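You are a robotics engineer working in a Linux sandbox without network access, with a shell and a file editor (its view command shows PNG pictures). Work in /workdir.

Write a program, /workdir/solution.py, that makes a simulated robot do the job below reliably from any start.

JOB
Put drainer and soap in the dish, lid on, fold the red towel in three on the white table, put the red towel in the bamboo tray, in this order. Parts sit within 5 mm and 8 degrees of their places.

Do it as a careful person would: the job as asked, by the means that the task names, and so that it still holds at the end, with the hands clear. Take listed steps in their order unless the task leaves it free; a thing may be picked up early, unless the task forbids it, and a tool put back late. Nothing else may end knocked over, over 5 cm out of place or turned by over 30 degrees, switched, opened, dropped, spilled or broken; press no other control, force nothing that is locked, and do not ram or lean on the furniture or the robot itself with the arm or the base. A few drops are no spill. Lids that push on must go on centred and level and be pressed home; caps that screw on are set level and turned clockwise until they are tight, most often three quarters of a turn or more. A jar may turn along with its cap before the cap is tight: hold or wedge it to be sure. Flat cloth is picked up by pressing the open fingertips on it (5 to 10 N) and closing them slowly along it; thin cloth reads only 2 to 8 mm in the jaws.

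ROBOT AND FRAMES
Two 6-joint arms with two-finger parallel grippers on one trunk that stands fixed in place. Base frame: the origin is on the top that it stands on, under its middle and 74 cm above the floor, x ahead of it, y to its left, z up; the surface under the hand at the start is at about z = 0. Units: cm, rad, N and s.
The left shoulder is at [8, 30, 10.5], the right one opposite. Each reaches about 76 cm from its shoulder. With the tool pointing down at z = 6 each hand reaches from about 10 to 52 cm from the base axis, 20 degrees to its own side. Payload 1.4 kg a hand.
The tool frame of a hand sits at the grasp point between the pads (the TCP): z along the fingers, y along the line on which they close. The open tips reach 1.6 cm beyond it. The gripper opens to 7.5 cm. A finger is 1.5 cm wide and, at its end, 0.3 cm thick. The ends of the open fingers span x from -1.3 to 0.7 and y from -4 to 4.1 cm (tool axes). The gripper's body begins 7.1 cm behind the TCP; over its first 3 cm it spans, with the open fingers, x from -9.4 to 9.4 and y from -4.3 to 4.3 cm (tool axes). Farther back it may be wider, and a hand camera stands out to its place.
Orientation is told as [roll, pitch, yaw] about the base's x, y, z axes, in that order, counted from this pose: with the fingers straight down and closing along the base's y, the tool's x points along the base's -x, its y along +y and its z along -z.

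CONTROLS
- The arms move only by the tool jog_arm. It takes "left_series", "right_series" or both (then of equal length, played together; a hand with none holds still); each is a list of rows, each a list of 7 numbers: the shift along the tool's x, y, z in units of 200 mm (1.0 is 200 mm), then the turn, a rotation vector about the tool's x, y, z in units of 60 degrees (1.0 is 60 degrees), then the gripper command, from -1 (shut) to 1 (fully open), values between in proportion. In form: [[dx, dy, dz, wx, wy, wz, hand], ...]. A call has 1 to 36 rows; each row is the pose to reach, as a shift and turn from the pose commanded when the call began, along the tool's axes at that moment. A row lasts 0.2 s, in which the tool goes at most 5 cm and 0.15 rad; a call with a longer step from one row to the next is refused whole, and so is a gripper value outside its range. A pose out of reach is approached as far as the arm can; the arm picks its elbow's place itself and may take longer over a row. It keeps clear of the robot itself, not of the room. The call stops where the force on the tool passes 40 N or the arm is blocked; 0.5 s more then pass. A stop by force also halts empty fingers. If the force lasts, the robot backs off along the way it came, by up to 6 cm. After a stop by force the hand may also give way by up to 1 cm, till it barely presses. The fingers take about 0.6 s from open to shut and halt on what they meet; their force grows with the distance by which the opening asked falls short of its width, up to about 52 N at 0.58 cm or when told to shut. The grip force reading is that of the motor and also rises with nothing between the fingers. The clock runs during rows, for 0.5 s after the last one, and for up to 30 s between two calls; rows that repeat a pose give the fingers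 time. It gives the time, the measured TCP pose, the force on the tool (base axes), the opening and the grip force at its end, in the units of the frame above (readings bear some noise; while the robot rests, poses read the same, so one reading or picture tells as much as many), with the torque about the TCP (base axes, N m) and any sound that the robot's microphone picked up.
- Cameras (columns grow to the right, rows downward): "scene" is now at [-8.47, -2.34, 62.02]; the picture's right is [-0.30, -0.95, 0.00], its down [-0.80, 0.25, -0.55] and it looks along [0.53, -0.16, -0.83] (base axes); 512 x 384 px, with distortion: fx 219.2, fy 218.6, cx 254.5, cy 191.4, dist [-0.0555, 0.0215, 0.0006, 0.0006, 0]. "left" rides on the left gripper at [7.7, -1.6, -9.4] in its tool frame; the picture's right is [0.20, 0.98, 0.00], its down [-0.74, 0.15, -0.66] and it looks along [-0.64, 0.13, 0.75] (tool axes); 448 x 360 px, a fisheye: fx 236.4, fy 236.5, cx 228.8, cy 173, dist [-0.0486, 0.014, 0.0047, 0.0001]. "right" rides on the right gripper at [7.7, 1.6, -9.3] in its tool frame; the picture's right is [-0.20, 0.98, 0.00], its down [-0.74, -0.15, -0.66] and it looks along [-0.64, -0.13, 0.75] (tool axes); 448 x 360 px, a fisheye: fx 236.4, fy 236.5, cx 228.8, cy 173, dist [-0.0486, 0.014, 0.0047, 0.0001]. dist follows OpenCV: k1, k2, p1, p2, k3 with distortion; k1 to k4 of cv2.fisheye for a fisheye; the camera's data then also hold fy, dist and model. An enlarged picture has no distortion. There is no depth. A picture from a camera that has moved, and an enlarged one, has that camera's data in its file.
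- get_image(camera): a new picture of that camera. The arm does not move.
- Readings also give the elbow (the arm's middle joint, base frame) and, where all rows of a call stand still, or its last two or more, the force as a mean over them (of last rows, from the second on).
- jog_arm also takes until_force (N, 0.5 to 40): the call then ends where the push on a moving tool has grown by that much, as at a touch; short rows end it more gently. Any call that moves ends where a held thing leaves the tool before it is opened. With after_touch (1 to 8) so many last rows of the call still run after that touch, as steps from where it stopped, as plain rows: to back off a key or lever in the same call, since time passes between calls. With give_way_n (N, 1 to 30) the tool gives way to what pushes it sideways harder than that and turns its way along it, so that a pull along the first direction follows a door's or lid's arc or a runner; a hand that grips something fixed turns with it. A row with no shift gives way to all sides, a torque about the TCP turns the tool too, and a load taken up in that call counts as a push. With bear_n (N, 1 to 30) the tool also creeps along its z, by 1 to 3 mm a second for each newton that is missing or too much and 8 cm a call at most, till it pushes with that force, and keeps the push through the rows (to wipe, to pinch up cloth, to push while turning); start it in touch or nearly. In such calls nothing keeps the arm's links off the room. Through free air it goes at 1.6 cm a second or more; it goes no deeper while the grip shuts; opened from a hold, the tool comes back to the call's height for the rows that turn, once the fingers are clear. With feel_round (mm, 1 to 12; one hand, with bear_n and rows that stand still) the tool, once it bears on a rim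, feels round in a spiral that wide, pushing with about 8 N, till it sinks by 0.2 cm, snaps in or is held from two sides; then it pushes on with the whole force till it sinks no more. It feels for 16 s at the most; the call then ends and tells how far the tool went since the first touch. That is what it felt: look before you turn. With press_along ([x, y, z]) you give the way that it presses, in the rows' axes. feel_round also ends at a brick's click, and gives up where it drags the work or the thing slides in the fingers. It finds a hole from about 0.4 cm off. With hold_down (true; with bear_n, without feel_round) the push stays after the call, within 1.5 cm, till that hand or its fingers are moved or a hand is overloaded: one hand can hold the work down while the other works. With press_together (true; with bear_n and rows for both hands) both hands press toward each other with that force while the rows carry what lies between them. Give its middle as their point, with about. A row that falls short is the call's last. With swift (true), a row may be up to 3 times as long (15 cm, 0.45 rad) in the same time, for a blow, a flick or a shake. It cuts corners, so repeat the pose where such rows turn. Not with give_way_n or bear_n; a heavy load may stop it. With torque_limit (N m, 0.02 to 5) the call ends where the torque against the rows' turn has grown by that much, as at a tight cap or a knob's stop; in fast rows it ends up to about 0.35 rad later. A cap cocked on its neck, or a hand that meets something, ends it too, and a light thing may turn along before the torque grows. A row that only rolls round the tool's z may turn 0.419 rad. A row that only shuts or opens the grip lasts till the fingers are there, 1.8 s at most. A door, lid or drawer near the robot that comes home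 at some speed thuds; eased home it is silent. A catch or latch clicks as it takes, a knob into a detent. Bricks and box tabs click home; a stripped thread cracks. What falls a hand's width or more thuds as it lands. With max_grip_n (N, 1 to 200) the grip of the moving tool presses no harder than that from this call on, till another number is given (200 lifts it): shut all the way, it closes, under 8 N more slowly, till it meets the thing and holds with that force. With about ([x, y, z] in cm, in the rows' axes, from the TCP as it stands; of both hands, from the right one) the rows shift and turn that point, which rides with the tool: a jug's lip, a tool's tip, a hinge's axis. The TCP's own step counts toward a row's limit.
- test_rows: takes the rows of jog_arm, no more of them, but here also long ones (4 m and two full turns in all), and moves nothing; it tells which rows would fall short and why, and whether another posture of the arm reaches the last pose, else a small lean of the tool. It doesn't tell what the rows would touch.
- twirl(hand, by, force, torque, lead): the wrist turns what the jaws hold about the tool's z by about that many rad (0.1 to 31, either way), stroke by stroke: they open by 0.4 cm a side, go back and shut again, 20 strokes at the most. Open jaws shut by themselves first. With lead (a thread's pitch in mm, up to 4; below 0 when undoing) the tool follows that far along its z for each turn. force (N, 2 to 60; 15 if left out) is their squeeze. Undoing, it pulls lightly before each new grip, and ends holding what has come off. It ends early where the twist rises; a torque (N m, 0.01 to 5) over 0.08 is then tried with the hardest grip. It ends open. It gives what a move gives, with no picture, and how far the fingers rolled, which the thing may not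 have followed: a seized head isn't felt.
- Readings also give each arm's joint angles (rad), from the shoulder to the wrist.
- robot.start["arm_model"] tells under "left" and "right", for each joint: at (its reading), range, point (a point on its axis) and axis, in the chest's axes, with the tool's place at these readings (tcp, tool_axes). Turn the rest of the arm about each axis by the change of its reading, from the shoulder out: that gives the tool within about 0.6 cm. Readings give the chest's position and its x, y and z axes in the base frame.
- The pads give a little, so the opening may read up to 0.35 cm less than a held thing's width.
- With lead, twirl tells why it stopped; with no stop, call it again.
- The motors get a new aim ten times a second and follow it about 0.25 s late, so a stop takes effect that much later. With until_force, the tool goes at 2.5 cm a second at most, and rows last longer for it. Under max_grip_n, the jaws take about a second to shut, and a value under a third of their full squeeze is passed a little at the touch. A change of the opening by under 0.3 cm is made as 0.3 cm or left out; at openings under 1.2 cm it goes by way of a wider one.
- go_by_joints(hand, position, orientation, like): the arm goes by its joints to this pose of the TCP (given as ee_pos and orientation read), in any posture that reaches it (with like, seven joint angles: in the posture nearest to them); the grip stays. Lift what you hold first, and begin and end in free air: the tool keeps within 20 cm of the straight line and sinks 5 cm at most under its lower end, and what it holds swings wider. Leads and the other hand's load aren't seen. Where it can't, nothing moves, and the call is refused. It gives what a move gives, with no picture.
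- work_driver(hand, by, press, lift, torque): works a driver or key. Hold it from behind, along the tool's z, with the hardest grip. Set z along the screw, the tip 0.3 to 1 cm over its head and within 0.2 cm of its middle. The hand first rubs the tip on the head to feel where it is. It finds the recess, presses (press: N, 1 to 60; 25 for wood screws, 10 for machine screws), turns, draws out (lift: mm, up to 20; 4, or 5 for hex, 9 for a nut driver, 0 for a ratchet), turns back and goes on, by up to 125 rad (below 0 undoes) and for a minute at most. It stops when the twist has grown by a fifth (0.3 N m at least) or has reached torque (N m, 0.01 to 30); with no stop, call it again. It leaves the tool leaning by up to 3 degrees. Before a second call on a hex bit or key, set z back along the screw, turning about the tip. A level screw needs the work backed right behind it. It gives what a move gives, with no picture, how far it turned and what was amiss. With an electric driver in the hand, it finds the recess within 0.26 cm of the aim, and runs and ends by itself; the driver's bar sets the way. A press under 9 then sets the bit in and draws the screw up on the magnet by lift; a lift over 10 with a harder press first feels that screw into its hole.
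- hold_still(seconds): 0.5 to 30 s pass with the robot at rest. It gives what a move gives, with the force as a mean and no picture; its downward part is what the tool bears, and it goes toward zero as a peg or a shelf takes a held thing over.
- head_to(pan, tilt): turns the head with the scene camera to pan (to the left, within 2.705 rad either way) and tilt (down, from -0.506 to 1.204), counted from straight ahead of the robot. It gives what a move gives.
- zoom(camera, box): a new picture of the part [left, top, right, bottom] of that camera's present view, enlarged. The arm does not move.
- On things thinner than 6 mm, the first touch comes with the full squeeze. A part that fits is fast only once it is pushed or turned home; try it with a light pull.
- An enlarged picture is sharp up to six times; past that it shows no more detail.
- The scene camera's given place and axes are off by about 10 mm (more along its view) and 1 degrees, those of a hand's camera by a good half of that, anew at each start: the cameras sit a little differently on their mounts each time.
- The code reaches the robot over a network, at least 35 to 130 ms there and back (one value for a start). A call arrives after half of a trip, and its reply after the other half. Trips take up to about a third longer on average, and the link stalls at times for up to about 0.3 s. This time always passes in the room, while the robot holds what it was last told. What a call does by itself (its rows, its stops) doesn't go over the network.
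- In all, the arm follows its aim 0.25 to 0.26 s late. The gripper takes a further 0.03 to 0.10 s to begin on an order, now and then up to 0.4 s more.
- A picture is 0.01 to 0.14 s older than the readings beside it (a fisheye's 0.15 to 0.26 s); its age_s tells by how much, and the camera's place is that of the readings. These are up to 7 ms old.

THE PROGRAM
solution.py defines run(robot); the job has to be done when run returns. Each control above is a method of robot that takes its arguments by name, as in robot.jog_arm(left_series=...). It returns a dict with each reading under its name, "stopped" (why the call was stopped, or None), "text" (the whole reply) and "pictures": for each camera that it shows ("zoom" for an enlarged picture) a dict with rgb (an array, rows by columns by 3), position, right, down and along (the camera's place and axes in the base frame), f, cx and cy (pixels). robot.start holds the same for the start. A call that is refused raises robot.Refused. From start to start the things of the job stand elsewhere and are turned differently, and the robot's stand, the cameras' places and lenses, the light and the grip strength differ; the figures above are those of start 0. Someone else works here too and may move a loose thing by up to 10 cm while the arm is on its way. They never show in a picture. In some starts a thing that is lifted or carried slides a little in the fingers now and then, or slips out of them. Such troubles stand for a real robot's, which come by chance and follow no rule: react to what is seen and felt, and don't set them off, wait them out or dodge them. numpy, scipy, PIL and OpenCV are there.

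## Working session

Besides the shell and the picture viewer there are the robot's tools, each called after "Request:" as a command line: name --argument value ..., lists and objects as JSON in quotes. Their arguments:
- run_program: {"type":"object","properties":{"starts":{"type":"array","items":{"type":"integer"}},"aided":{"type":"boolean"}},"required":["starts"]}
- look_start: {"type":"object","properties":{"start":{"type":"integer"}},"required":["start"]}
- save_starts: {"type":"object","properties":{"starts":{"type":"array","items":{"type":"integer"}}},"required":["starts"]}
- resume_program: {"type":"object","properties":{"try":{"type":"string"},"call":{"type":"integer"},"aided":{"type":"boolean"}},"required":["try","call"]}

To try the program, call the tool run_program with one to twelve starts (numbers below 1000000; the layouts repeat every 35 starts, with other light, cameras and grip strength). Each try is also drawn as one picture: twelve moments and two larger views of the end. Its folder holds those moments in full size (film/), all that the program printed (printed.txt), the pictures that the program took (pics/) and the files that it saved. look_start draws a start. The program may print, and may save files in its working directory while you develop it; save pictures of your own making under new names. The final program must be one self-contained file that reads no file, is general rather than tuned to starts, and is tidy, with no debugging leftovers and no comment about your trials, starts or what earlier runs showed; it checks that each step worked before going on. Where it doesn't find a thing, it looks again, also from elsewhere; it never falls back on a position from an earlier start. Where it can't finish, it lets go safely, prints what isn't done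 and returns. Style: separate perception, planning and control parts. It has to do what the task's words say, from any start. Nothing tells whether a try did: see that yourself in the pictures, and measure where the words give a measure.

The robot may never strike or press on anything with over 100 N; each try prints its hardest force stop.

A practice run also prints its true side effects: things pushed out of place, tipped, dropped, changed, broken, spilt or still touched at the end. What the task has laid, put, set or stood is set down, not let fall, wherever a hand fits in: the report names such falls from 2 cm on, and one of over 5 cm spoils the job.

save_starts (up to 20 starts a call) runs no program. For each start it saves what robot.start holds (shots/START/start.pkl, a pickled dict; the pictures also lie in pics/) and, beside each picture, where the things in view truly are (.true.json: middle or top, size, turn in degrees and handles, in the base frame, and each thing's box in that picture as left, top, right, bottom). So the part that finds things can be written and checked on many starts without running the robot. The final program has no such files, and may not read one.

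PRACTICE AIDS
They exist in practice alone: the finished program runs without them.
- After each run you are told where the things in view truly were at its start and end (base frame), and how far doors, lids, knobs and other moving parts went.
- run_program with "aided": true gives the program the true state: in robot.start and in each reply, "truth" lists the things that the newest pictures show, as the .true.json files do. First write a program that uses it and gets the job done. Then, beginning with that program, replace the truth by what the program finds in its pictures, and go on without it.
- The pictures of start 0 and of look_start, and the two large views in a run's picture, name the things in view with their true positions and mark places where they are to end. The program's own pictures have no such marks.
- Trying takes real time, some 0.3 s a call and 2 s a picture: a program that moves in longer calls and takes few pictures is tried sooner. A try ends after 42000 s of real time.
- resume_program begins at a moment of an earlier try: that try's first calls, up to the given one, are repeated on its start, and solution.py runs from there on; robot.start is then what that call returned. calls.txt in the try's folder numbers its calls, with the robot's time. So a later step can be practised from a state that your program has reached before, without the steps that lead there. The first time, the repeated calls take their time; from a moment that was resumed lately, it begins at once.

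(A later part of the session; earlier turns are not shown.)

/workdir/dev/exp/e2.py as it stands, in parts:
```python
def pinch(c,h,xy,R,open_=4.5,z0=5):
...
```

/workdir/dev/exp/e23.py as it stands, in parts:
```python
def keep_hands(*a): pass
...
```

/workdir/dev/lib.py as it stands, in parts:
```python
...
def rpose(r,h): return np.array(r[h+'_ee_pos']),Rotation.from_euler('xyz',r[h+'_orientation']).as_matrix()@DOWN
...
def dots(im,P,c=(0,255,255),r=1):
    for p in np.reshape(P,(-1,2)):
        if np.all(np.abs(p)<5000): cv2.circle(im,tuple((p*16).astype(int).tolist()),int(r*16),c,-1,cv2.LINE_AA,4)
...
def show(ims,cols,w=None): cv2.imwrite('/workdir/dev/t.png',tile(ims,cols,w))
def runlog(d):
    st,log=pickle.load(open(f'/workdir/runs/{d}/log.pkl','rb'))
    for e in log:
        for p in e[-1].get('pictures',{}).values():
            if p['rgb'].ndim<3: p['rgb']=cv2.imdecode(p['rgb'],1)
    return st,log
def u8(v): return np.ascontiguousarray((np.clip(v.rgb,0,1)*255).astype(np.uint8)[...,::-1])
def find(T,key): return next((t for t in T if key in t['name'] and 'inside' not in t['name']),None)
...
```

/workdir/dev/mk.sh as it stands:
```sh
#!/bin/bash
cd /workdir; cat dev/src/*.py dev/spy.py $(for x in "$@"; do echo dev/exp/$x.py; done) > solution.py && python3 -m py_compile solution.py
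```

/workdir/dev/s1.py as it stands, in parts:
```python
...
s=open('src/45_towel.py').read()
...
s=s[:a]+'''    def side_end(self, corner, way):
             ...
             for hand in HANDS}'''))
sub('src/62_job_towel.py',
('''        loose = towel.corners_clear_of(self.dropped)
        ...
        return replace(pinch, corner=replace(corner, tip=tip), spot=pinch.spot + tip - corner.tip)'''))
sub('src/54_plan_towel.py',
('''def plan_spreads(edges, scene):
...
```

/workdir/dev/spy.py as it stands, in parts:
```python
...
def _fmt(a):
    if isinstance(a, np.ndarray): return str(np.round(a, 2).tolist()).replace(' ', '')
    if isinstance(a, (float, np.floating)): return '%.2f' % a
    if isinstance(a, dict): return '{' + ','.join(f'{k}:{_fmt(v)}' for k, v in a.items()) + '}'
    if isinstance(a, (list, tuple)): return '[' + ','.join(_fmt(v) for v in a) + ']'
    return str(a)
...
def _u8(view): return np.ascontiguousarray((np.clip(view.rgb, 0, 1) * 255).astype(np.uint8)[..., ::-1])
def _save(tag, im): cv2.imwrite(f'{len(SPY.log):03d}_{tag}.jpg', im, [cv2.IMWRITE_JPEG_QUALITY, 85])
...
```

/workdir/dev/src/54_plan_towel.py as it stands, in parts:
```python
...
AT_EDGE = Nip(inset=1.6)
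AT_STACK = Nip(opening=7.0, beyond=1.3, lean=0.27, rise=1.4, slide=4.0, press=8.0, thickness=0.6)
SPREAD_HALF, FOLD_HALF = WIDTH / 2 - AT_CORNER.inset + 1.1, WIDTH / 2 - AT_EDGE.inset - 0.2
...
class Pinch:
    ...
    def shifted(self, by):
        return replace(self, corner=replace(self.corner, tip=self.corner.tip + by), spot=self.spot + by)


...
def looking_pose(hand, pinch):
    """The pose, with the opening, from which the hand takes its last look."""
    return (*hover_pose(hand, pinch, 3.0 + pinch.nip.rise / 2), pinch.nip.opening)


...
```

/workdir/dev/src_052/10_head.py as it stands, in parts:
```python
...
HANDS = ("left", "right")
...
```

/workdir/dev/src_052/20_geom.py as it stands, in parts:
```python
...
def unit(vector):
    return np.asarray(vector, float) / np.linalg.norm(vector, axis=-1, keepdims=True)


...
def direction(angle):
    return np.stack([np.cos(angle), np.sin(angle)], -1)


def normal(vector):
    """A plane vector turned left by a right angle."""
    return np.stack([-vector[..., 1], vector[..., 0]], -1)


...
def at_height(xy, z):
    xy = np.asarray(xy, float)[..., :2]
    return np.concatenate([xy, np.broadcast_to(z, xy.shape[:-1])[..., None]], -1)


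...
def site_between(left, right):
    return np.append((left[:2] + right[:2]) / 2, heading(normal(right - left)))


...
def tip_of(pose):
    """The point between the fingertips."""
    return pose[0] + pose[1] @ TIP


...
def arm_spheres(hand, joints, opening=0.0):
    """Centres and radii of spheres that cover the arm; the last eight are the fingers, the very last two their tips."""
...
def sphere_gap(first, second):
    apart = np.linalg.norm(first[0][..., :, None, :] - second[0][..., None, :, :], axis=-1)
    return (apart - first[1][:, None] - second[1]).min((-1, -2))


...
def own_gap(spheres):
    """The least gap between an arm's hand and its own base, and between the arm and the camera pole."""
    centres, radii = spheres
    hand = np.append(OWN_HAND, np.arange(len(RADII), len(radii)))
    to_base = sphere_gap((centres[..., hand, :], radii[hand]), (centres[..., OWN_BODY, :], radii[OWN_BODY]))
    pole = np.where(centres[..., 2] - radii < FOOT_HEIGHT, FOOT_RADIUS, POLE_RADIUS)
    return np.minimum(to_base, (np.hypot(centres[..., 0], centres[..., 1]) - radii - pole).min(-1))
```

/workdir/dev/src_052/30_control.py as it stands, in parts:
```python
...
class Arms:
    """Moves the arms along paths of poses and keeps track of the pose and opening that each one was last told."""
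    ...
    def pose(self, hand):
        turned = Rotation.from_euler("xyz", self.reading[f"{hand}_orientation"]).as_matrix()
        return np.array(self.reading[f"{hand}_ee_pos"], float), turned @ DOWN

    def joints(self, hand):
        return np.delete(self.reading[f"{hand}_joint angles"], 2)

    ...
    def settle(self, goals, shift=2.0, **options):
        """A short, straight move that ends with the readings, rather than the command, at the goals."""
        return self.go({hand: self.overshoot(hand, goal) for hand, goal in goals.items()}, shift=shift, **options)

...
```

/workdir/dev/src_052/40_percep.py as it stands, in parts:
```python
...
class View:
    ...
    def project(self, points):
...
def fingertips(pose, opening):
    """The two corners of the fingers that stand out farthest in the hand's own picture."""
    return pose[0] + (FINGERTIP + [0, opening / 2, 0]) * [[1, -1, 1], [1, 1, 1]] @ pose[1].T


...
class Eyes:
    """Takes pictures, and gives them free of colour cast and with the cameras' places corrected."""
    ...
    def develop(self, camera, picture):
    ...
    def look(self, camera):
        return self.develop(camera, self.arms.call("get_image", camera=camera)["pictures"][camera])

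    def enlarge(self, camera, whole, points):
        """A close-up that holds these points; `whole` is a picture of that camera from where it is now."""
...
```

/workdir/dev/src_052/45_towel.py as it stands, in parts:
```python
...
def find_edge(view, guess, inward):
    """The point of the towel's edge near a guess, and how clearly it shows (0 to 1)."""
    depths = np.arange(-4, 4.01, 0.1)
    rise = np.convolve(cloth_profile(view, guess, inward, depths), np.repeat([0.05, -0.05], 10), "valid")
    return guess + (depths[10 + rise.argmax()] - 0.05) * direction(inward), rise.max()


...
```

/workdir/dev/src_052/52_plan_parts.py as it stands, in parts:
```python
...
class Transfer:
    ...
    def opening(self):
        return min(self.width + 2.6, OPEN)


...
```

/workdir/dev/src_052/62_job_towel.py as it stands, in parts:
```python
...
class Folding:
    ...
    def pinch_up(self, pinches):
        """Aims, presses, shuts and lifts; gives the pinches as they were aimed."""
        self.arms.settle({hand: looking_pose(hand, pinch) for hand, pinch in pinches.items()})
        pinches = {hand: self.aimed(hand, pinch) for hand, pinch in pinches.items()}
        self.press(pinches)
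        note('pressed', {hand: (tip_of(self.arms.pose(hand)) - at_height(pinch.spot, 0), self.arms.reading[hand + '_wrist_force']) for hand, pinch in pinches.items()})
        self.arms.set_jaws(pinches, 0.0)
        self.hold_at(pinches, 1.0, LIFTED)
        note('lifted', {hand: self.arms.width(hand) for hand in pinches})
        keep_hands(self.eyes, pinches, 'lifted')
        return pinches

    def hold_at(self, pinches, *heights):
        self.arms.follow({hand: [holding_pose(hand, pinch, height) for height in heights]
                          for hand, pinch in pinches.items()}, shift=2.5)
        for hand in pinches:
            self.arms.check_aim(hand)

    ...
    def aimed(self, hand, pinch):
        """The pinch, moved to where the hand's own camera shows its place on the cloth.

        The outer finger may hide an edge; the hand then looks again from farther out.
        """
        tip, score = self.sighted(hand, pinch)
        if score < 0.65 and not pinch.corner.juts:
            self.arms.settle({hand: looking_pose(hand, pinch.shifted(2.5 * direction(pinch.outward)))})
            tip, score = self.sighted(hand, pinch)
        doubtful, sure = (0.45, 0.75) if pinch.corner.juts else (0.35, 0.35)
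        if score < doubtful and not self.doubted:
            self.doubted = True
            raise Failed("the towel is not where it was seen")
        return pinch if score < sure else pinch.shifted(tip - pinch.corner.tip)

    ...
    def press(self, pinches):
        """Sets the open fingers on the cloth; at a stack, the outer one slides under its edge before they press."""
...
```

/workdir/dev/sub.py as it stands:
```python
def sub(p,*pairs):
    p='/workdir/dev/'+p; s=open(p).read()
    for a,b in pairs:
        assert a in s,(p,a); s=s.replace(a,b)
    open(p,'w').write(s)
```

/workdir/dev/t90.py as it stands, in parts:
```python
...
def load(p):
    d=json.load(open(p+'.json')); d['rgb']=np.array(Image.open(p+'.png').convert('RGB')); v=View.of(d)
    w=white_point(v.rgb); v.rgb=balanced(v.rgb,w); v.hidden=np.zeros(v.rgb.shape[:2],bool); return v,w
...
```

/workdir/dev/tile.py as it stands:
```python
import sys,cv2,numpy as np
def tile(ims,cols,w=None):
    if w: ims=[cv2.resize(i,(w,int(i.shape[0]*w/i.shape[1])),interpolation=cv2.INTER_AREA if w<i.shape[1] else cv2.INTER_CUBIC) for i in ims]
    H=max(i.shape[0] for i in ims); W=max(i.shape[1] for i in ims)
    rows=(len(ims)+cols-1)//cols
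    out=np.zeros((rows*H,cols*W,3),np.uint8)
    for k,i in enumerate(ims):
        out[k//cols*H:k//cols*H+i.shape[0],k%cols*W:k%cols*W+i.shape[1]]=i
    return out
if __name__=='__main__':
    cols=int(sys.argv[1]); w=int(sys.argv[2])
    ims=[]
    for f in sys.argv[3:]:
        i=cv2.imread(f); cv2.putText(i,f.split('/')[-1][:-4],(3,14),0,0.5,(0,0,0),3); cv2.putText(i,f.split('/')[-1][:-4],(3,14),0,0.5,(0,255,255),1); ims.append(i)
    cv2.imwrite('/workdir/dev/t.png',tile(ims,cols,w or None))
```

View /workdir/dev/t.png

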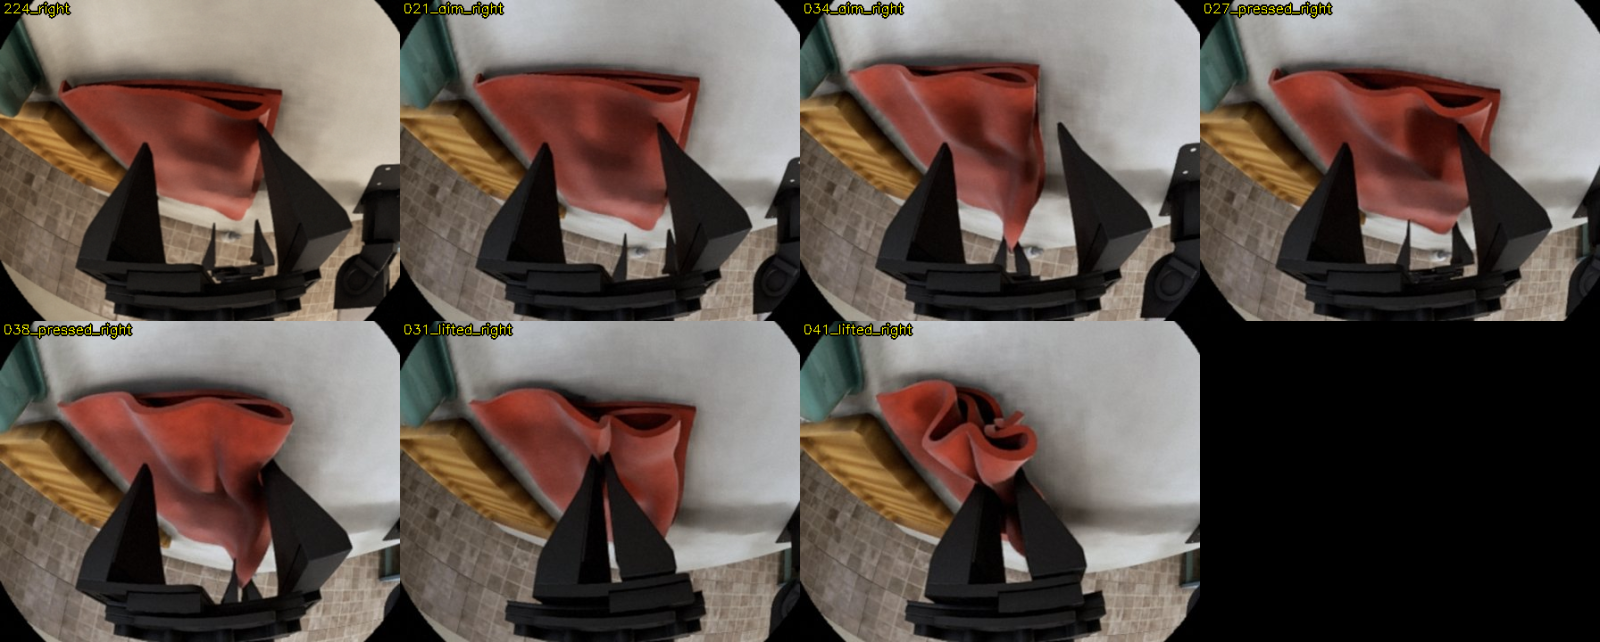

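```bash
cd /workdir/dev && cat > t110.py <<'E'
from lib import *
st,log=runlog(sys.argv[1]); h=sys.argv[2]; a,b=int(sys.argv[3]),int(sys.argv[4])
C=None
for n,name,kw,r in log[:b]:
    t=find(r.get('truth',[]),'towel')
    if t and n<=a:
        C=np.array(t['own_corners']); low=sorted((2,3) if C[2:,0].mean()<C[:2,0].mean() else (0,1),key=lambda k:-C[k,1]); s=site_between(C[low[0],:2],C[low[1],:2]); d=direction(s[2])
    if n>=a and name=='jog_arm' and h+'_series' in kw:
        p=rpose(r,h); F=fingertips(p,r[h+'_width']); F=F[np.argsort(F[:,:2]@d)]
        print(n,len(kw[h+'_series']),'outer in/z',np.array([(F[0,:2]-s[:2])@d,F[0,2]]),'inner',np.array([(F[1,:2]-s[:2])@d,F[1,2]]),'side %.1f'%((F[0,:2]-s[:2])@normal(d)),r[h+'_wrist_force'],r[h+'_width'],np.delete(r[h+'_joint angles'],2))
E
python3 t110.py 066_start610 right 17 41; grep -n -A14 "^def pressing" src/*.py
```

```text
17 2 outer in/z [-1.04  3.06] inner [5.99 5.  ] side -10.5 [-0.3, -2.5, 1.5] 6.96 [1.36 0.56 1.41 0.83 1.92 0.14]
22 8 outer in/z [-2.98  1.99] inner [3.93 4.12] side -9.1 [-0.2, -6.0, 11.1] 6.9 [1.41 0.65 1.31 0.85 1.96 0.18]
23 8 outer in/z [0.18 2.63] inner [7.22 4.53] side -8.8 [-0.7, 2.1, 0.1] 6.96 [1.33 0.61 1.35 0.81 1.9  0.11]
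25 1 outer in/z [-0.07  2.12] inner [6.98 3.87] side -9.2 [0.2, 0.1, 5.4] 6.93 [1.32 0.61 1.36 0.81 1.87 0.11]
28 1 outer in/z [3.33 2.34] inner [4.19 2.56] side -10.0 [0.7, -0.9, 3.6] 0.55 [1.32 0.61 1.38 0.82 1.88 0.11]
29 3 outer in/z [3.61 3.3 ] inner [4.44 3.54] side -9.4 [-0.1, -3.6, -3.0] 0.52 [1.32 0.61 1.35 0.83 1.91 0.1 ]
32 3 outer in/z [-3.69  3.05] inner [3.36 4.99] side -8.8 [-0.1, -11.5, -1.9] 6.99 [1.41 0.66 1.25 0.91 1.93 0.19]
35 8 outer in/z [-1.86  1.37] inner [5.15 3.34] side -8.1 [-0.6, 0.8, 9.8] 6.96 [1.37 0.67 1.29 0.83 1.92 0.15]
36 8 outer in/z [1.78 1.83] inner [8.85 3.73] side -8.0 [-0.2, 6.3, 0.6] 6.99 [1.29 0.63 1.35 0.78 1.89 0.07]
37 1 outer in/z [1.65 1.49] inner [8.76 3.23] side -8.2 [0.8, 10.0, 7.8] 6.99 [1.28 0.62 1.37 0.77 1.86 0.07]
39 1 outer in/z [4.96 1.62] inner [6.54 2.05] side -9.1 [2.2, 8.5, 7.3] 1.3 [1.28 0.63 1.38 0.78 1.88 0.06]
40 3 outer in/z [5.09 3.12] inner [6.66 3.57] side -8.7 [1.3, 2.7, -2.7] 1.3 [1.28 0.63 1.33 0.83 1.89 0.06]
src/20_geom.py:243:def pressing(hand, pose, force):
src/20_geom.py-244-    """The command with which the soft joints press the fingertips, at rest at this pose, down with this force."""
src/20_geom.py-245-    joints = inverse(hand, *pose[:2])
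src/20_geom.py-246-    levers = (tip_of(forward(hand, joints + 1e-4 * np.eye(6))) - tip_of(forward(hand, joints)))[:, 2] / 1e-4
src/20_geom.py-247-    return (*forward(hand, within_limits(joints - force * levers / STIFFNESS, 0.01)), *pose[2:])
src/20_geom.py-248-
src/20_geom.py-249-
src/20_geom.py-250-def arm_spheres(hand, joints, opening=0.0):
src/20_geom.py-251-    """Centres and radii of spheres that cover the arm; the last eight are the fingers, the very last two their tips."""
src/20_geom.py-252-    origins, axes = link_frames(hand, np.nan_to_num(joints))
src/20_geom.py-253-    half = opening / 2
src/20_geom.py-254-    fingers = np.array([[x, side * (half + y), z, radius] for x, y, z, radius in
src/20_geom.py-255-                        ((-2.6, 1.0, -5.5, 1.7), (-1.5, 0.7, -3.0, 1.3), (-0.7, 0.4, -0.8, 1.0), (-0.3, 0.1, 0.9, 0.7))
src/20_geom.py-256-                        for side in (-1, 1)])
src/20_geom.py-257-    places = np.vstack([ARM_SPHERES[:, 1:4] * [1, SIDE[hand], 1], fingers[:, :3]])
```

```bash
cd /workdir/dev && cat > t111.py <<'E'
from lib import *
rows=[]
for d in sorted(glob.glob('/workdir/runs/'+sys.argv[1]+'_*/')):
    nm=d.split('/')[-2]
    if not os.path.exists(d+'log.pkl'): continue
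    st,log=runlog(nm); L=open(d+'out.txt').read().split('\n')
    s=[int(l.split()[0]) for l in L if ' stow ' in l]
    if not s: continue
    for k,l in enumerate(L):
        if ' pressed ' not in l or int(l.split()[0])<s[-1]: continue
        n=int(l.split()[0])
        for h in HANDS:
            m=re.search(h+r':\[(\[.*?\])',l)
            if not m: continue
            am=[x for x in L[:k] if ' aimed '+h in x][-1]; n0=max(int(x.split()[0]) for x in L[:k] if ' aimed ' in x)
            if any('SPOIL' in x for x in L[:k] if int(x.split()[0])>=n0): continue
            J=[e[3] for e in log[n0:n] if e[1]=='jog_arm' and h+'_series' in e[2]]
            spot=tip_of(rpose(J[-1],h))-np.array(json.loads(m[1])); p=rpose(J[0],h); F=fingertips(p,7.0); o=F[:,2].argmin(); inw=unit((F[1-o]-F[o])[:2])
            g=lambda r:[(tip_of(rpose(r,h))-spot)[:2]@inw, fingertips(rpose(r,h),7.0)[o,2], r[h+'_wrist_force'][2]]
            a,b,c=g(J[0]),g(J[1]),g(J[-1]); w=float(re.search(h+r':([\d.]+)',[x for x in L[k:] if ' lifted ' in x][0])[1])
            nx=[x for x in L[k+1:] if ' missed ' in x or ' pressed ' in x]; miss=bool(nx) and ' missed ' in nx[0] and h in nx[0].split()[3]
            rows.append((nm[9:],h,np.array([np.array(json.loads(am.split()[4]))@inw,a[0],a[2],b[0],b[1]-a[1],b[2],c[1]-a[1],w,miss])))
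np.set_printoptions(precision=1)
print('corr touch_in Fz | slid dz Fz | pressed dz, w, miss')
for h in HANDS:
    A=np.array([r[2] for r in rows if r[1]==h]); print(h,len(A)); print(np.round(np.percentile(A,[0,10,50,90,100],axis=0),2))
for r in rows:
    if r[2][-1] or r[2][-2]<0.75 or r[2][1]>0.5: print(*r)
E
python3 t111.py '05[01]'
```

```text
corr touch_in Fz | slid dz Fz | pressed dz, w, miss
left 18
[[-0.8 -0.8  1.3 -0.5  0.  -0.7 -0.1  0.8  0. ]
 [-0.7 -0.5  5.8  0.3  0.   0.2 -0.1  0.8  0. ]
 [-0.2 -0.1  7.   3.   0.1  1.1 -0.   1.   0. ]
 [ 1.4  0.2  9.7  3.5  0.2  6.4  0.   1.1  0. ]
 [ 3.   0.3  9.9  3.6  0.2 15.2  0.   1.1  0. ]]
right 17
[[-2.6 -0.2  2.2  0.3 -0.1 -2.2 -0.2  0.7  0. ]
 [-2.3 -0.1  4.5  1.9 -0.  -1.3 -0.1  0.8  0. ]
 [ 0.1  0.1  8.4  3.3  0.1  1.5 -0.1  0.9  0. ]
 [ 2.   0.8 13.6  4.   0.6  3.9  0.   1.1  0. ]
 [ 2.5  1.2 14.7  4.4  0.9  7.1  0.1  1.1  1. ]]
1023 right [ 1.2  0.5  7.8  2.6 -0.1  1.5 -0.2  0.8  0. ]
1030 right [-2.5  1.2 14.1  4.4  0.7  0.9  0.   0.7  1. ]
1030 right [-2.2  1.2 14.7  4.3  0.9 -1.5  0.1  0.8  0. ]
```

```bash
cd /workdir/dev && cat > t112.py <<'E'
from lib import *
st,log=runlog('066_start610')
for n in (17,22,23,32):
    r=log[n-1][3]; q={h:np.delete(r[h+'_joint angles'],2) for h in HANDS}; S={h:arm_spheres(h,q[h],7.0) for h in HANDS}
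    print(n,[l for l in r['text'].split('\n') if ':' not in l[:24] or 'hand' in l][:3],own_gap(S['right']),sphere_gap(S['right'],S['left']),r['right_ft_torque'],r['right_elbow'],r['left_wrist_force'])
print(np.round(np.column_stack(S['right']),1)[9:-6])
E
python3 t112.py; sed -n '/^def own_gap/,/^$/p;/^def body_gap/,/^$/p' src/20_geom.py src/50_plan.py; grep -n "^BODY\|^DEAD_BAND\|^STIFF" -A1 src/*.py; grep " pinch \| aimed \| pressed" ../runs/051_start1030/out.txt | tail -9 | cut -c1-200
```

```text
17 ["left joints allow a turn about the tool's z of: [2.967, -1.396]", "right joints allow a turn about the tool's z of: [1.92, -2.269]"] 5.509123335322393 5.931352708715214 [-0.06, 0.09, 0.06] [9.29, -14.39, 32.91] [1.1, 1.6, 3.7]
22 ["left joints allow a turn about the tool's z of: [2.967, -1.396]", "right joints allow a turn about the tool's z of: [1.92, -0.175]"] 3.655097410468594 3.1818784722391387 [0.0, 0.34, 0.08] [8.8, -12.31, 31.5] [-1.4, -0.8, 8.9]
23 ["left joints allow a turn about the tool's z of: [3.142, -1.222]", "right joints allow a turn about the tool's z of: [1.92, -2.094]"] 5.791106071215795 6.074951067937959 [0.01, 0.04, -0.02] [10.11, -13.4, 32.21] [-3.6, -1.1, 0.5]
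32 ["right joints allow a turn about the tool's z of: [1.92, -2.269]"] 3.5972392547197813 3.195733349976911 [0.1, 0.05, 0.1] [8.89, -12.1, 31.39] [0.2, -1.6, -3.0]
[[ 8.4 -5.6 33.8  4.3]
 [11.3 -0.1 32.3  3. ]
 [12.1  4.8 31.7  2.8]
 [12.9  9.7 31.   2.6]
 [11.9 13.4 29.5  3.5]
 [12.2 15.3 23.8  3. ]
 [14.3 22.  24.5  3.1]
 [14.1 15.7 19.9  3.2]
 [15.8 16.7 16.1  3.2]
 [21.1 18.8 17.3  2. ]
 [14.3 22.3 15.2  2. ]
 [18.2 12.5 14.1  1.9]
 [12.5 15.4 12.3  1.9]
 [12.4 10.  13.3  1.3]
 [10.3  6.6 11.4  2.2]
 [20.9 14.3 12.6  1.7]
 [13.2 18.2 10.2  1.7]]
def body_gap(points):
    """How far points near the table are from the arms' base plates and the camera pole."""
    plates = np.abs(np.abs(points[..., :2]) - (6, 30)) - (4.5, 10.5)
    return np.minimum(np.linalg.norm(np.maximum(plates, 0), axis=-1), distance(points, (0, 0)) - 5.5)

def own_gap(spheres):
    """The least gap between an arm's hand and its own base, and between the arm and the camera pole."""
    centres, radii = spheres
    hand = np.append(OWN_HAND, np.arange(len(RADII), len(radii)))
    to_base = sphere_gap((centres[..., hand, :], radii[hand]), (centres[..., OWN_BODY, :], radii[OWN_BODY]))
    pole = np.where(centres[..., 2] - radii < FOOT_HEIGHT, FOOT_RADIUS, POLE_RADIUS)
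    return np.minimum(to_base, (np.hypot(centres[..., 0], centres[..., 1]) - radii - pole).min(-1))

src/20_geom.py:14:DEAD_BAND = np.array([0.006, 0.013, 0.010, 0.011, 0.002, 0.006])
src/20_geom.py:15:STIFFNESS = np.array([8000.0, 8000.0, 8000.0, 1000.0, 1000.0, 1000.0])
src/20_geom.py-16-PARKED = np.array([0.0, -0.62, 1.42, 1.0, np.pi / 2, 0.0])
182 204s/609 aimed right [1.8,2.9] 0.95
183 208s/623 pressed {left:[[0.09,0.01,-0.0],[4.50,-1.50,8.50]],right:[[-0.13,0.11,1.48],[-8.90,-9.90,11.30]]}
221 272s/860 pinch left [27.59,42.76] 0.27 0.09
222 278s/868 pinch right [23.99,20.05] 0.56 0.77
225 283s/878 aimed left [0.35,-0.05] 0.86
226 283s/879 aimed right [-2.5,3.69] 0.71
232 293s/928 pressed {left:[[3.71,-0.65,1.31],[0.20,0.70,2.70]],right:[[3.6,-0.56,3.39],[-0.80,-4.20,7.30]]}
236 298s/972 aimed left [3.01,-0.48] 0.70
240 303s/1018 pressed {left:[[3.74,-0.28,0.87],[-4.60,-1.80,8.60]]}
```

```bash
cd /workdir/dev && cat > exp/e25.py <<'E'
@guarded
def run(robot):
    A = Arms(robot); A.opening = {h: 7.0 for h in HANDS}; E = Eyes(A); h = 'right'
    def rep(tag):
        keep_hands(E, [h], tag); F = fingertips(A.pose(h), 7.0); print(tag, _fmt(F[F[:, 2].argmin()]), A.reading[h + '_wrist_force'], _fmt(A.joints(h)))
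    rep('touch'); whole = E.look('scene'); _save('head', _u8(E.enlarge('scene', whole, np.array([[10, 0, 0], [35, 40, 0], [10, 30, 25], [20, 0, 30]]))))
E
bash mk.sh e25
```

```text
(no output)
```

Request:
resume_program --try "052_start610" --call 201 --aided true

```text
start 610: the program ran to its end; ended at 254 s after 3 calls; force stops 0; side effects: welcome towel is still touched; picture: runs/071_start610/film.png
truly, at the start (base frame, cm): teal soap dish middle [33.1, -3.9, 0.7], turned 49.0 degrees; slatted soap drainer middle [33.8, -18.1, 0.7], turned -114.0 degrees; purple soap bar middle [19.1, 7.4, 1.0], turned 137.0 degrees; teal china lid middle [17.1, -12.9, 3.2], turned -118.0 degrees; red towel middle [41.1, 22.0, 2.0], its own corners [[55.2, 18.4, 0.8], [43.4, 28.8, 0.3], [26.9, 34.8, 4.1], [38.3, 9.1, 0.3]], 29% lying open; white table top [36.2, 25.1, 0.0], turned 46.0 degrees; bamboo tray middle [62.5, 46.9, 1.4], turned 65.0 degrees
truly, at the end (base frame, cm): teal soap dish middle [33.9, -4.8, 0.7], turned 43.0 degrees; teal china lid middle [33.9, -5.1, 3.7], turned -137.0 degrees; red towel middle [29.6, 20.7, 0.9], its own corners [[28.8, 3.4, 0.4], [43.9, 28.7, 0.7], [28.6, 37.1, 0.3], [15.8, 12.4, 0.2]], 36% lying open; white table top [36.2, 25.1, 0.0], turned 46.0 degrees; bamboo tray inside top [55.4, 15.7, 0.6], turned -24.0 degrees; bamboo tray middle [55.4, 15.7, 1.4], turned -24.0 degrees
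touch [14.65,16.86,2.05] [0.1, 0.4, 13.7] [1.46,0.55,1.5,0.65,1.98,0.17]
```

Request:
resume_program --try "052_start610" --call 202 --aided true

```text
start 610: the program ran to its end; ended at 256 s after 3 calls; force stops 0; side effects: welcome towel is still touched; picture: runs/072_start610/film.png
truly, at the start (base frame, cm): teal soap dish middle [33.1, -3.9, 0.7], turned 49.0 degrees; slatted soap drainer middle [33.8, -18.1, 0.7], turned -114.0 degrees; purple soap bar middle [19.1, 7.4, 1.0], turned 137.0 degrees; teal china lid middle [17.1, -12.9, 3.2], turned -118.0 degrees; red towel middle [41.1, 22.0, 2.0], its own corners [[55.2, 18.4, 0.8], [43.4, 28.8, 0.3], [26.9, 34.8, 4.1], [38.3, 9.1, 0.3]], 29% lying open; white table top [36.2, 25.1, 0.0], turned 46.0 degrees; bamboo tray middle [62.5, 46.9, 1.4], turned 65.0 degrees
truly, at the end (base frame, cm): teal soap dish middle [33.9, -4.8, 0.7], turned 43.0 degrees; teal china lid middle [33.9, -5.1, 3.7], turned -137.0 degrees; red towel middle [30.2, 20.4, 0.9], its own corners [[29.1, 3.4, 0.5], [44.7, 27.2, 0.7], [30.8, 36.8, 0.3], [17.9, 11.6, 0.2]], 34% lying open; white table top [36.2, 25.1, 0.0], turned 46.0 degrees; bamboo tray inside top [55.4, 15.7, 0.6], turned -24.0 degrees; bamboo tray middle [55.4, 15.7, 1.4], turned -24.0 degrees
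touch [17.62,15.8,2.55] [-1.9, -0.3, 0.0] [1.37,0.5,1.56,0.61,1.92,0.1]
```

```bash
cd /workdir; ls runs/071_start610/film | tail -4; python3 dev/tile.py 2 640 runs/07[12]_start610/*.jpg && echo ok
```

```text
08_254s.png
09_254s.png
10_254s.png
11_254s.png
ok
```

View /workdir/dev/t.png

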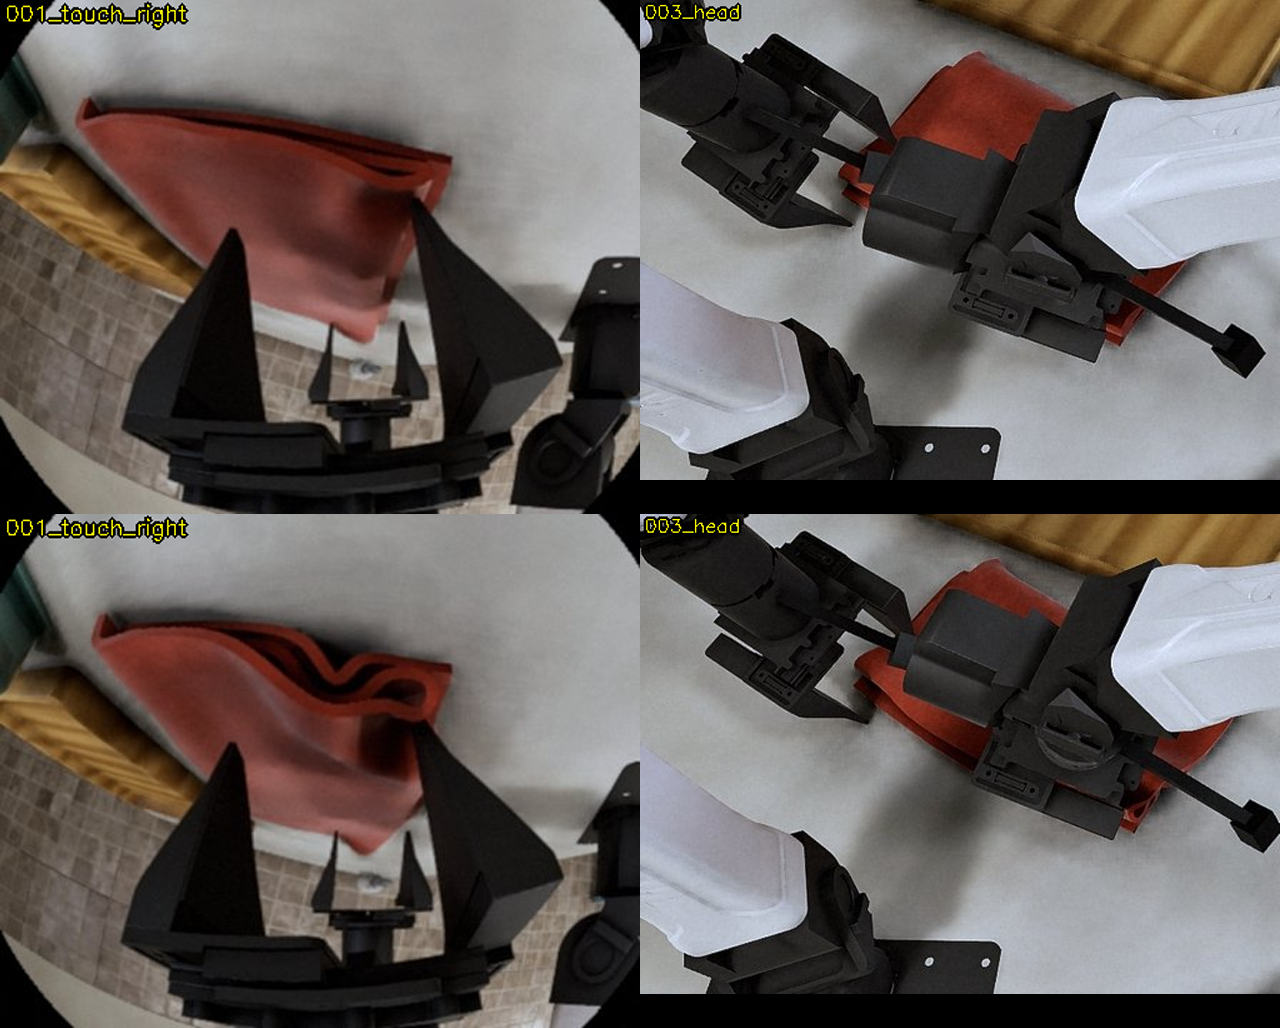

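```bash
cd /workdir/dev; python3 - <<'E'
from sub import sub
sub('src/54_plan_towel.py',("lean=0.27, rise=1.4,","lean=0.27, rise=2.4,"))
sub('src/62_job_towel.py',("""        self.arms.settle({hand: looking_pose(hand, pinch) for hand, pinch in pinches.items()})
        pinches = {hand: self.aimed(hand, pinch) for hand, pinch in pinches.items()}
        self.press(pinches)
""","""        self.hover(pinches)
        pinches = {hand: self.aimed(hand, pinch) for hand, pinch in pinches.items()}
        self.hover(pinches)
        self.press(pinches)
"""),
("""    def hold_at(self, pinches, *heights):
""","""    def hover(self, pinches):
        self.arms.settle({hand: looking_pose(hand, pinch) for hand, pinch in pinches.items()})

    def hold_at(self, pinches, *heights):
"""),
("self.arms.settle({hand: looking_pose(hand, pinch.shifted(2.5 * direction(pinch.outward)))})","self.hover({hand: pinch.shifted(2.5 * direction(pinch.outward))})"))
E
bash mk.sh e22
```

```text
(no output)
```

Request:
resume_program --try "052_start610" --call 190 --aided true

```text
start 610: the program ran to its end; ended at 281 s after 47 calls; force stops 0; side effects: none; picture: runs/073_start610/film.png
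truly, at the start (base frame, cm): teal soap dish middle [33.1, -3.9, 0.7], turned 49.0 degrees; slatted soap drainer middle [33.8, -18.1, 0.7], turned -114.0 degrees; purple soap bar middle [19.1, 7.4, 1.0], turned 137.0 degrees; teal china lid middle [17.1, -12.9, 3.2], turned -118.0 degrees; red towel middle [41.1, 22.0, 2.0], its own corners [[55.2, 18.4, 0.8], [43.4, 28.8, 0.3], [26.9, 34.8, 4.1], [38.3, 9.1, 0.3]], 29% lying open; white table top [36.2, 25.1, 0.0], turned 46.0 degrees; bamboo tray middle [62.5, 46.9, 1.4], turned 65.0 degrees
truly, at the end (base frame, cm): teal soap dish middle [33.9, -4.8, 0.7], turned 43.0 degrees; teal china lid middle [33.9, -5.1, 3.7], turned -137.0 degrees; red towel middle [53.6, 14.4, 1.7], its own corners [[55.2, -2.5, 2.1], [65.0, 25.4, 1.5], [49.4, 30.4, 0.9], [44.2, 2.0, 0.9]], 33% lying open; white table top [36.2, 25.1, 0.0], turned 46.0 degrees; bamboo tray inside top [55.4, 15.7, 0.6], turned -24.0 degrees; bamboo tray middle [55.4, 15.7, 1.4], turned -24.0 degrees
look 17.5 z0.3 15.9 z0.3; under 8.3 z5.5 9.8 z0.3; leg 2.6 z19.5 4.7 z14.0; leg 2.6 z11.0 4.1 z5.5; leg 7.2 z7.5 8.8 z0.9; end 16.4 z0.9 11.9 z0.9;
```

```bash
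cd /workdir; R=runs/073_start610; grep "aimed\|pressed\|coax\|lifted" $R/out.txt | cut -c1-200; cd dev; python3 t110.py 073_start610 right 17 31 | cut -c1-100; cd ..; python3 dev/tile.py 4 400 $R/*_aim_right.jpg $R/*_pressed_right.jpg $R/*_lifted_right.jpg $R/*_released_right.jpg && echo ok
```

```text
18 255s/28 aimed left [-0.14,0.07] 0.90
19 255s/29 aimed right [-1.84,2.28] 0.94
24 261s/68 coax left 2.84 [-4.30,6.50,7.70]
25 262s/72 coax left 0.73 [-4.80,0.00,1.20]
29 263s/81 pressed {left:[[3.78,-1.76,0.9],[-4.70,-1.40,8.10]],right:[[4.56,-1.37,3.01],[0.10,2.30,7.80]]}
31 266s/109 lifted {left:0.78,right:0.93}
17 2 outer in/z [-1.15  3.5 ] inner [5.88 5.46] side -10.5 [-0.8, -2.7, 1.7] 6.96 [1.36 0.56 1.39 0.
20 2 outer in/z [-3.64  3.63] inner [3.39 5.57] side -8.9 [0.1, -10.0, -2.1] 6.96 [1.41 0.65 1.24 0.
23 8 outer in/z [-3.89  1.98] inner [3.11 3.88] side -8.6 [1.4, 6.7, 13.8] 6.93 [1.42 0.65 1.31 0.83
24 9 outer in/z [0.08 2.54] inner [7.12 4.4 ] side -8.4 [-1.1, 5.5, 1.2] 6.96 [1.32 0.61 1.35 0.79 1
27 1 outer in/z [-0.11  1.98] inner [6.94 3.74] side -8.8 [0.1, 2.3, 7.8] 6.93 [1.32 0.61 1.37 0.79 
30 1 outer in/z [3.08 2.26] inner [4.3  2.58] side -9.6 [0.2, 2.8, 6.2] 0.93 [1.32 0.62 1.38 0.81 1.
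31 3 outer in/z [3.24 3.54] inner [4.46 3.88] side -9.1 [1.4, 2.3, -2.7] 0.93 [1.32 0.61 1.33 0.84 1
ok
```

View /workdir/dev/t.png

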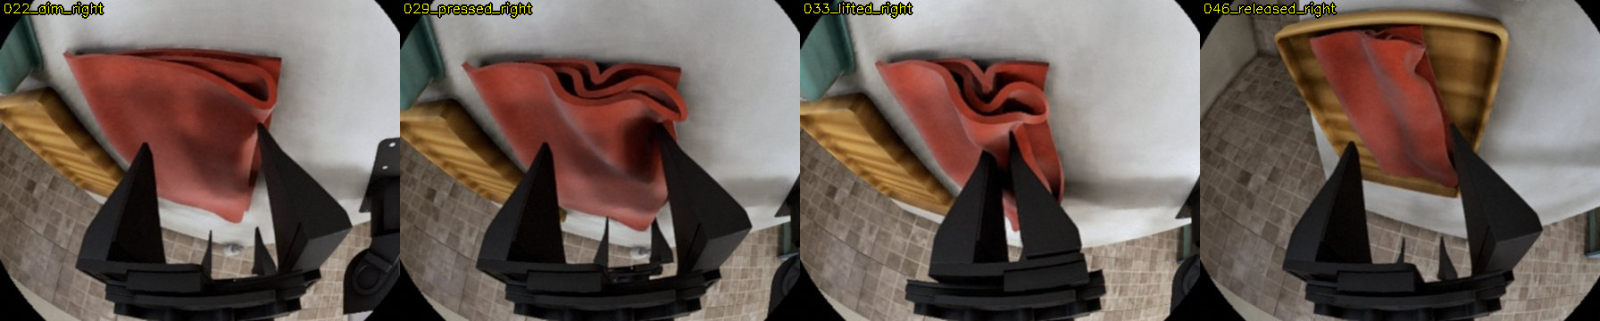

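```bash
cd /workdir/dev && cat > t113.py <<'E'
from lib import *
st,log=runlog(sys.argv[1]); h='right'
class R: start=st; Refused=Exception
A=Arms(R); E=Eyes(A); ims=[]
print(E.correction[h],len(E.mounts[h]))
for n,name,kw,r in log:
    if 'left_ee_pos' in r: A.reading=r
    if name=='get_image' and kw['camera']==h and n<int(sys.argv[2]):
        A.opening[h]=7.0; v=E.develop(h,r['pictures'][h]); C=np.array(find(r['truth'],'towel')['own_corners']); s=site_between(C[2,:2],C[3,:2]); d=direction(s[2])
        F=fingertips(A.pose(h),7.0); o=F[F[:,2].argmin()]; g=o[:2]-((o[:2]-s[:2])@d)*d
        e,sc=find_edge(v,g-1.5*d,s[2]); print(n,C[3],C[0],'edge seen at',(e-s[:2])@d,sc,'finger',(o[:2]-s[:2])@d,o[2],'cam',(v.position[:2]-s[:2])@d,v.position[2])
        im=u8(v); dots(im,v.project(C),(0,255,0),2); dots(im,v.project(F),(0,255,255),2); dots(im,v.project(F*[1,1,0]),(255,255,0),2); dots(im,v.project(at_height(e,0.5)),(255,0,0),2); ims.append(im)
show(ims,3,530)
E
python3 t113.py 073_start610 30
```

```text
[0. 0. 0. 0. 0. 0.] 0
19 [16.8  9.9  0.3] [31.1  2.9  0.5] edge seen at -3.449999999999996 0.7552305042743684 finger -1.1656150810188053 3.4987167651200863 cam -1.59069887295772 10.98
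22 [15.9 11.1  0.3] [29.   3.1  0.9] edge seen at -3.649999999999996 0.9197210147976876 finger -2.5849121215619992 3.622515700099644 cam -2.549752722857943 11.04
29 [18.9  9.7  0.3] [29.6  2.7  1.2] edge seen at -3.7499999999999956 0.6351473553106189 finger -2.300393441684699 1.9760291838515958 cam -2.2418992909101 9.4
```

View /workdir/dev/t.png

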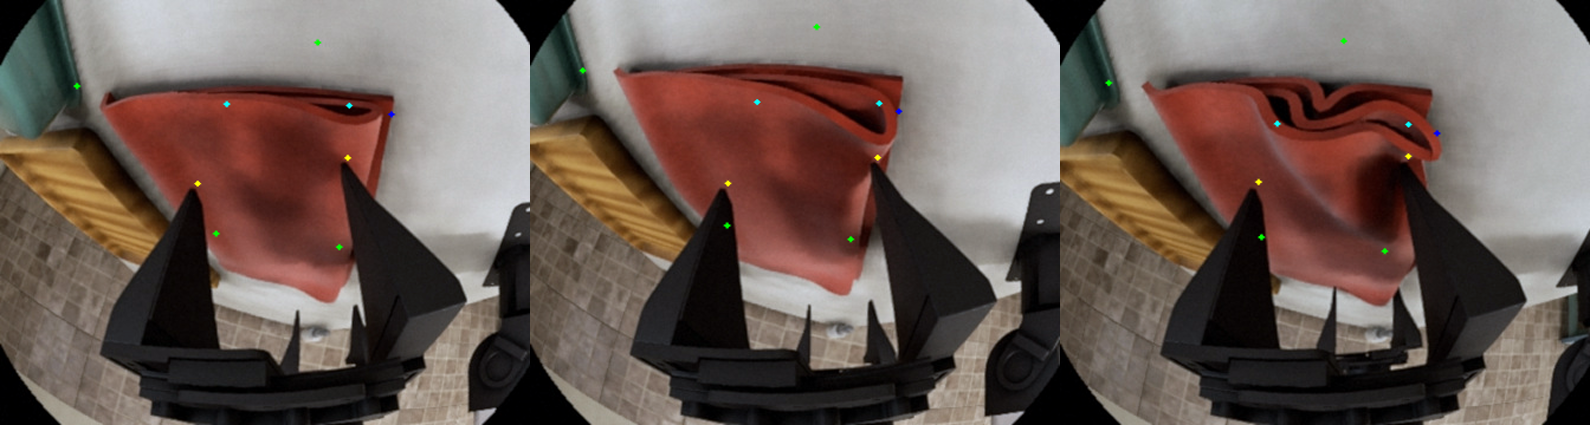

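```bash
cd /workdir/dev; cat > t114.py <<'E'
from lib import *
rows={h:[] for h in HANDS}
for d in sorted(glob.glob('/workdir/runs/'+sys.argv[1]+'_*/')):
    nm=d.split('/')[-2]
    if not os.path.exists(d+'log.pkl') or nm<'035': continue
    L=open(d+'out.txt').read().split('\n')
    s=[int(l.split()[0]) for l in L if ' stow ' in l]
    if not s or not any(' lower edge ' in l for l in L): continue
    st,log=pickle.load(open(d+'log.pkl','rb'))
    P=[int(l.split()[0]) for l in L if ' pressed {left' in l and 'right' in l]; before=[n for n in P if n<s[0]]; after=[n for n in P if n>s[0]]
    if not after or any('SPOIL' in l for l in L): continue
    n0=max(int(x.split()[0]) for x in L if ' aimed ' in x and int(x.split()[0])<after[0])
    for h in HANDS:
        z=lambda r:fingertips(rpose(r,h),r[h+'_width'])[:,2].min()
        J=[e[3] for e in log[n0:after[0]] if e[1]=='jog_arm']
        rows[h].append([int(nm[9:]),z(log[before[0]-1][3]),z(log[before[-1]-1][3]),z(J[0]),J[0][h+'_wrist_force'][2]])
for h in HANDS:
    A=np.array(rows[h]); print(h,len(A)); print(np.percentile(A[:,1:],[0,5,25,50,75,95,100],axis=0).T); print(np.corrcoef(A[:,1:].T)[2], np.std(A[:,3]), np.std(A[:,3]-A[:,2]), np.polyfit(A[:,2],A[:,3],1)); print(A[np.argsort(-A[:,3])[:5]])
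E
python3 t114.py '0[345]?'
```

```text
left 76
[[-0.43 -0.32  0.    0.16  0.34  0.7   1.47]
 [-0.36 -0.29 -0.2  -0.13 -0.02  0.13  0.25]
 [-0.43 -0.22 -0.04  0.06  0.19  0.44  0.63]
 [ 2.4   4.62  6.88  8.    9.35 11.9  13.9 ]]
[0.55 0.26 1.   0.44] 0.19912344308217883 0.20836484279172632 [0.39 0.13]
[[ 548.      1.39   -0.14    0.63    3.4 ]
 [ 583.      1.3     0.04    0.52    8.5 ]
 [1134.      0.69    0.09    0.49    9.9 ]
 [ 577.      0.13   -0.2     0.49    8.  ]
 [1047.      0.17   -0.13    0.42    8.1 ]]
right 76
[[-0.47 -0.22 -0.01  0.1   0.25  0.64  0.97]
 [-0.37 -0.22 -0.07  0.02  0.09  0.85  1.35]
 [-0.32 -0.16  0.01  0.18  0.35  1.03  2.22]
 [ 2.2   4.    6.52  8.7  10.15 12.65 13.6 ]]
[0.63 0.85 1.   0.3 ] 0.4224551693041666 0.22394003954868152 [1.11 0.18]
[[1065.      0.84    1.23    2.22   13.3 ]
 [ 575.      0.97    1.35    1.66   12.8 ]
 [ 540.      0.88    1.24    1.6     5.6 ]
 [ 540.      0.9     1.31    1.35    5.6 ]
 [1116.      0.14    0.13    0.93   12.2 ]]
```

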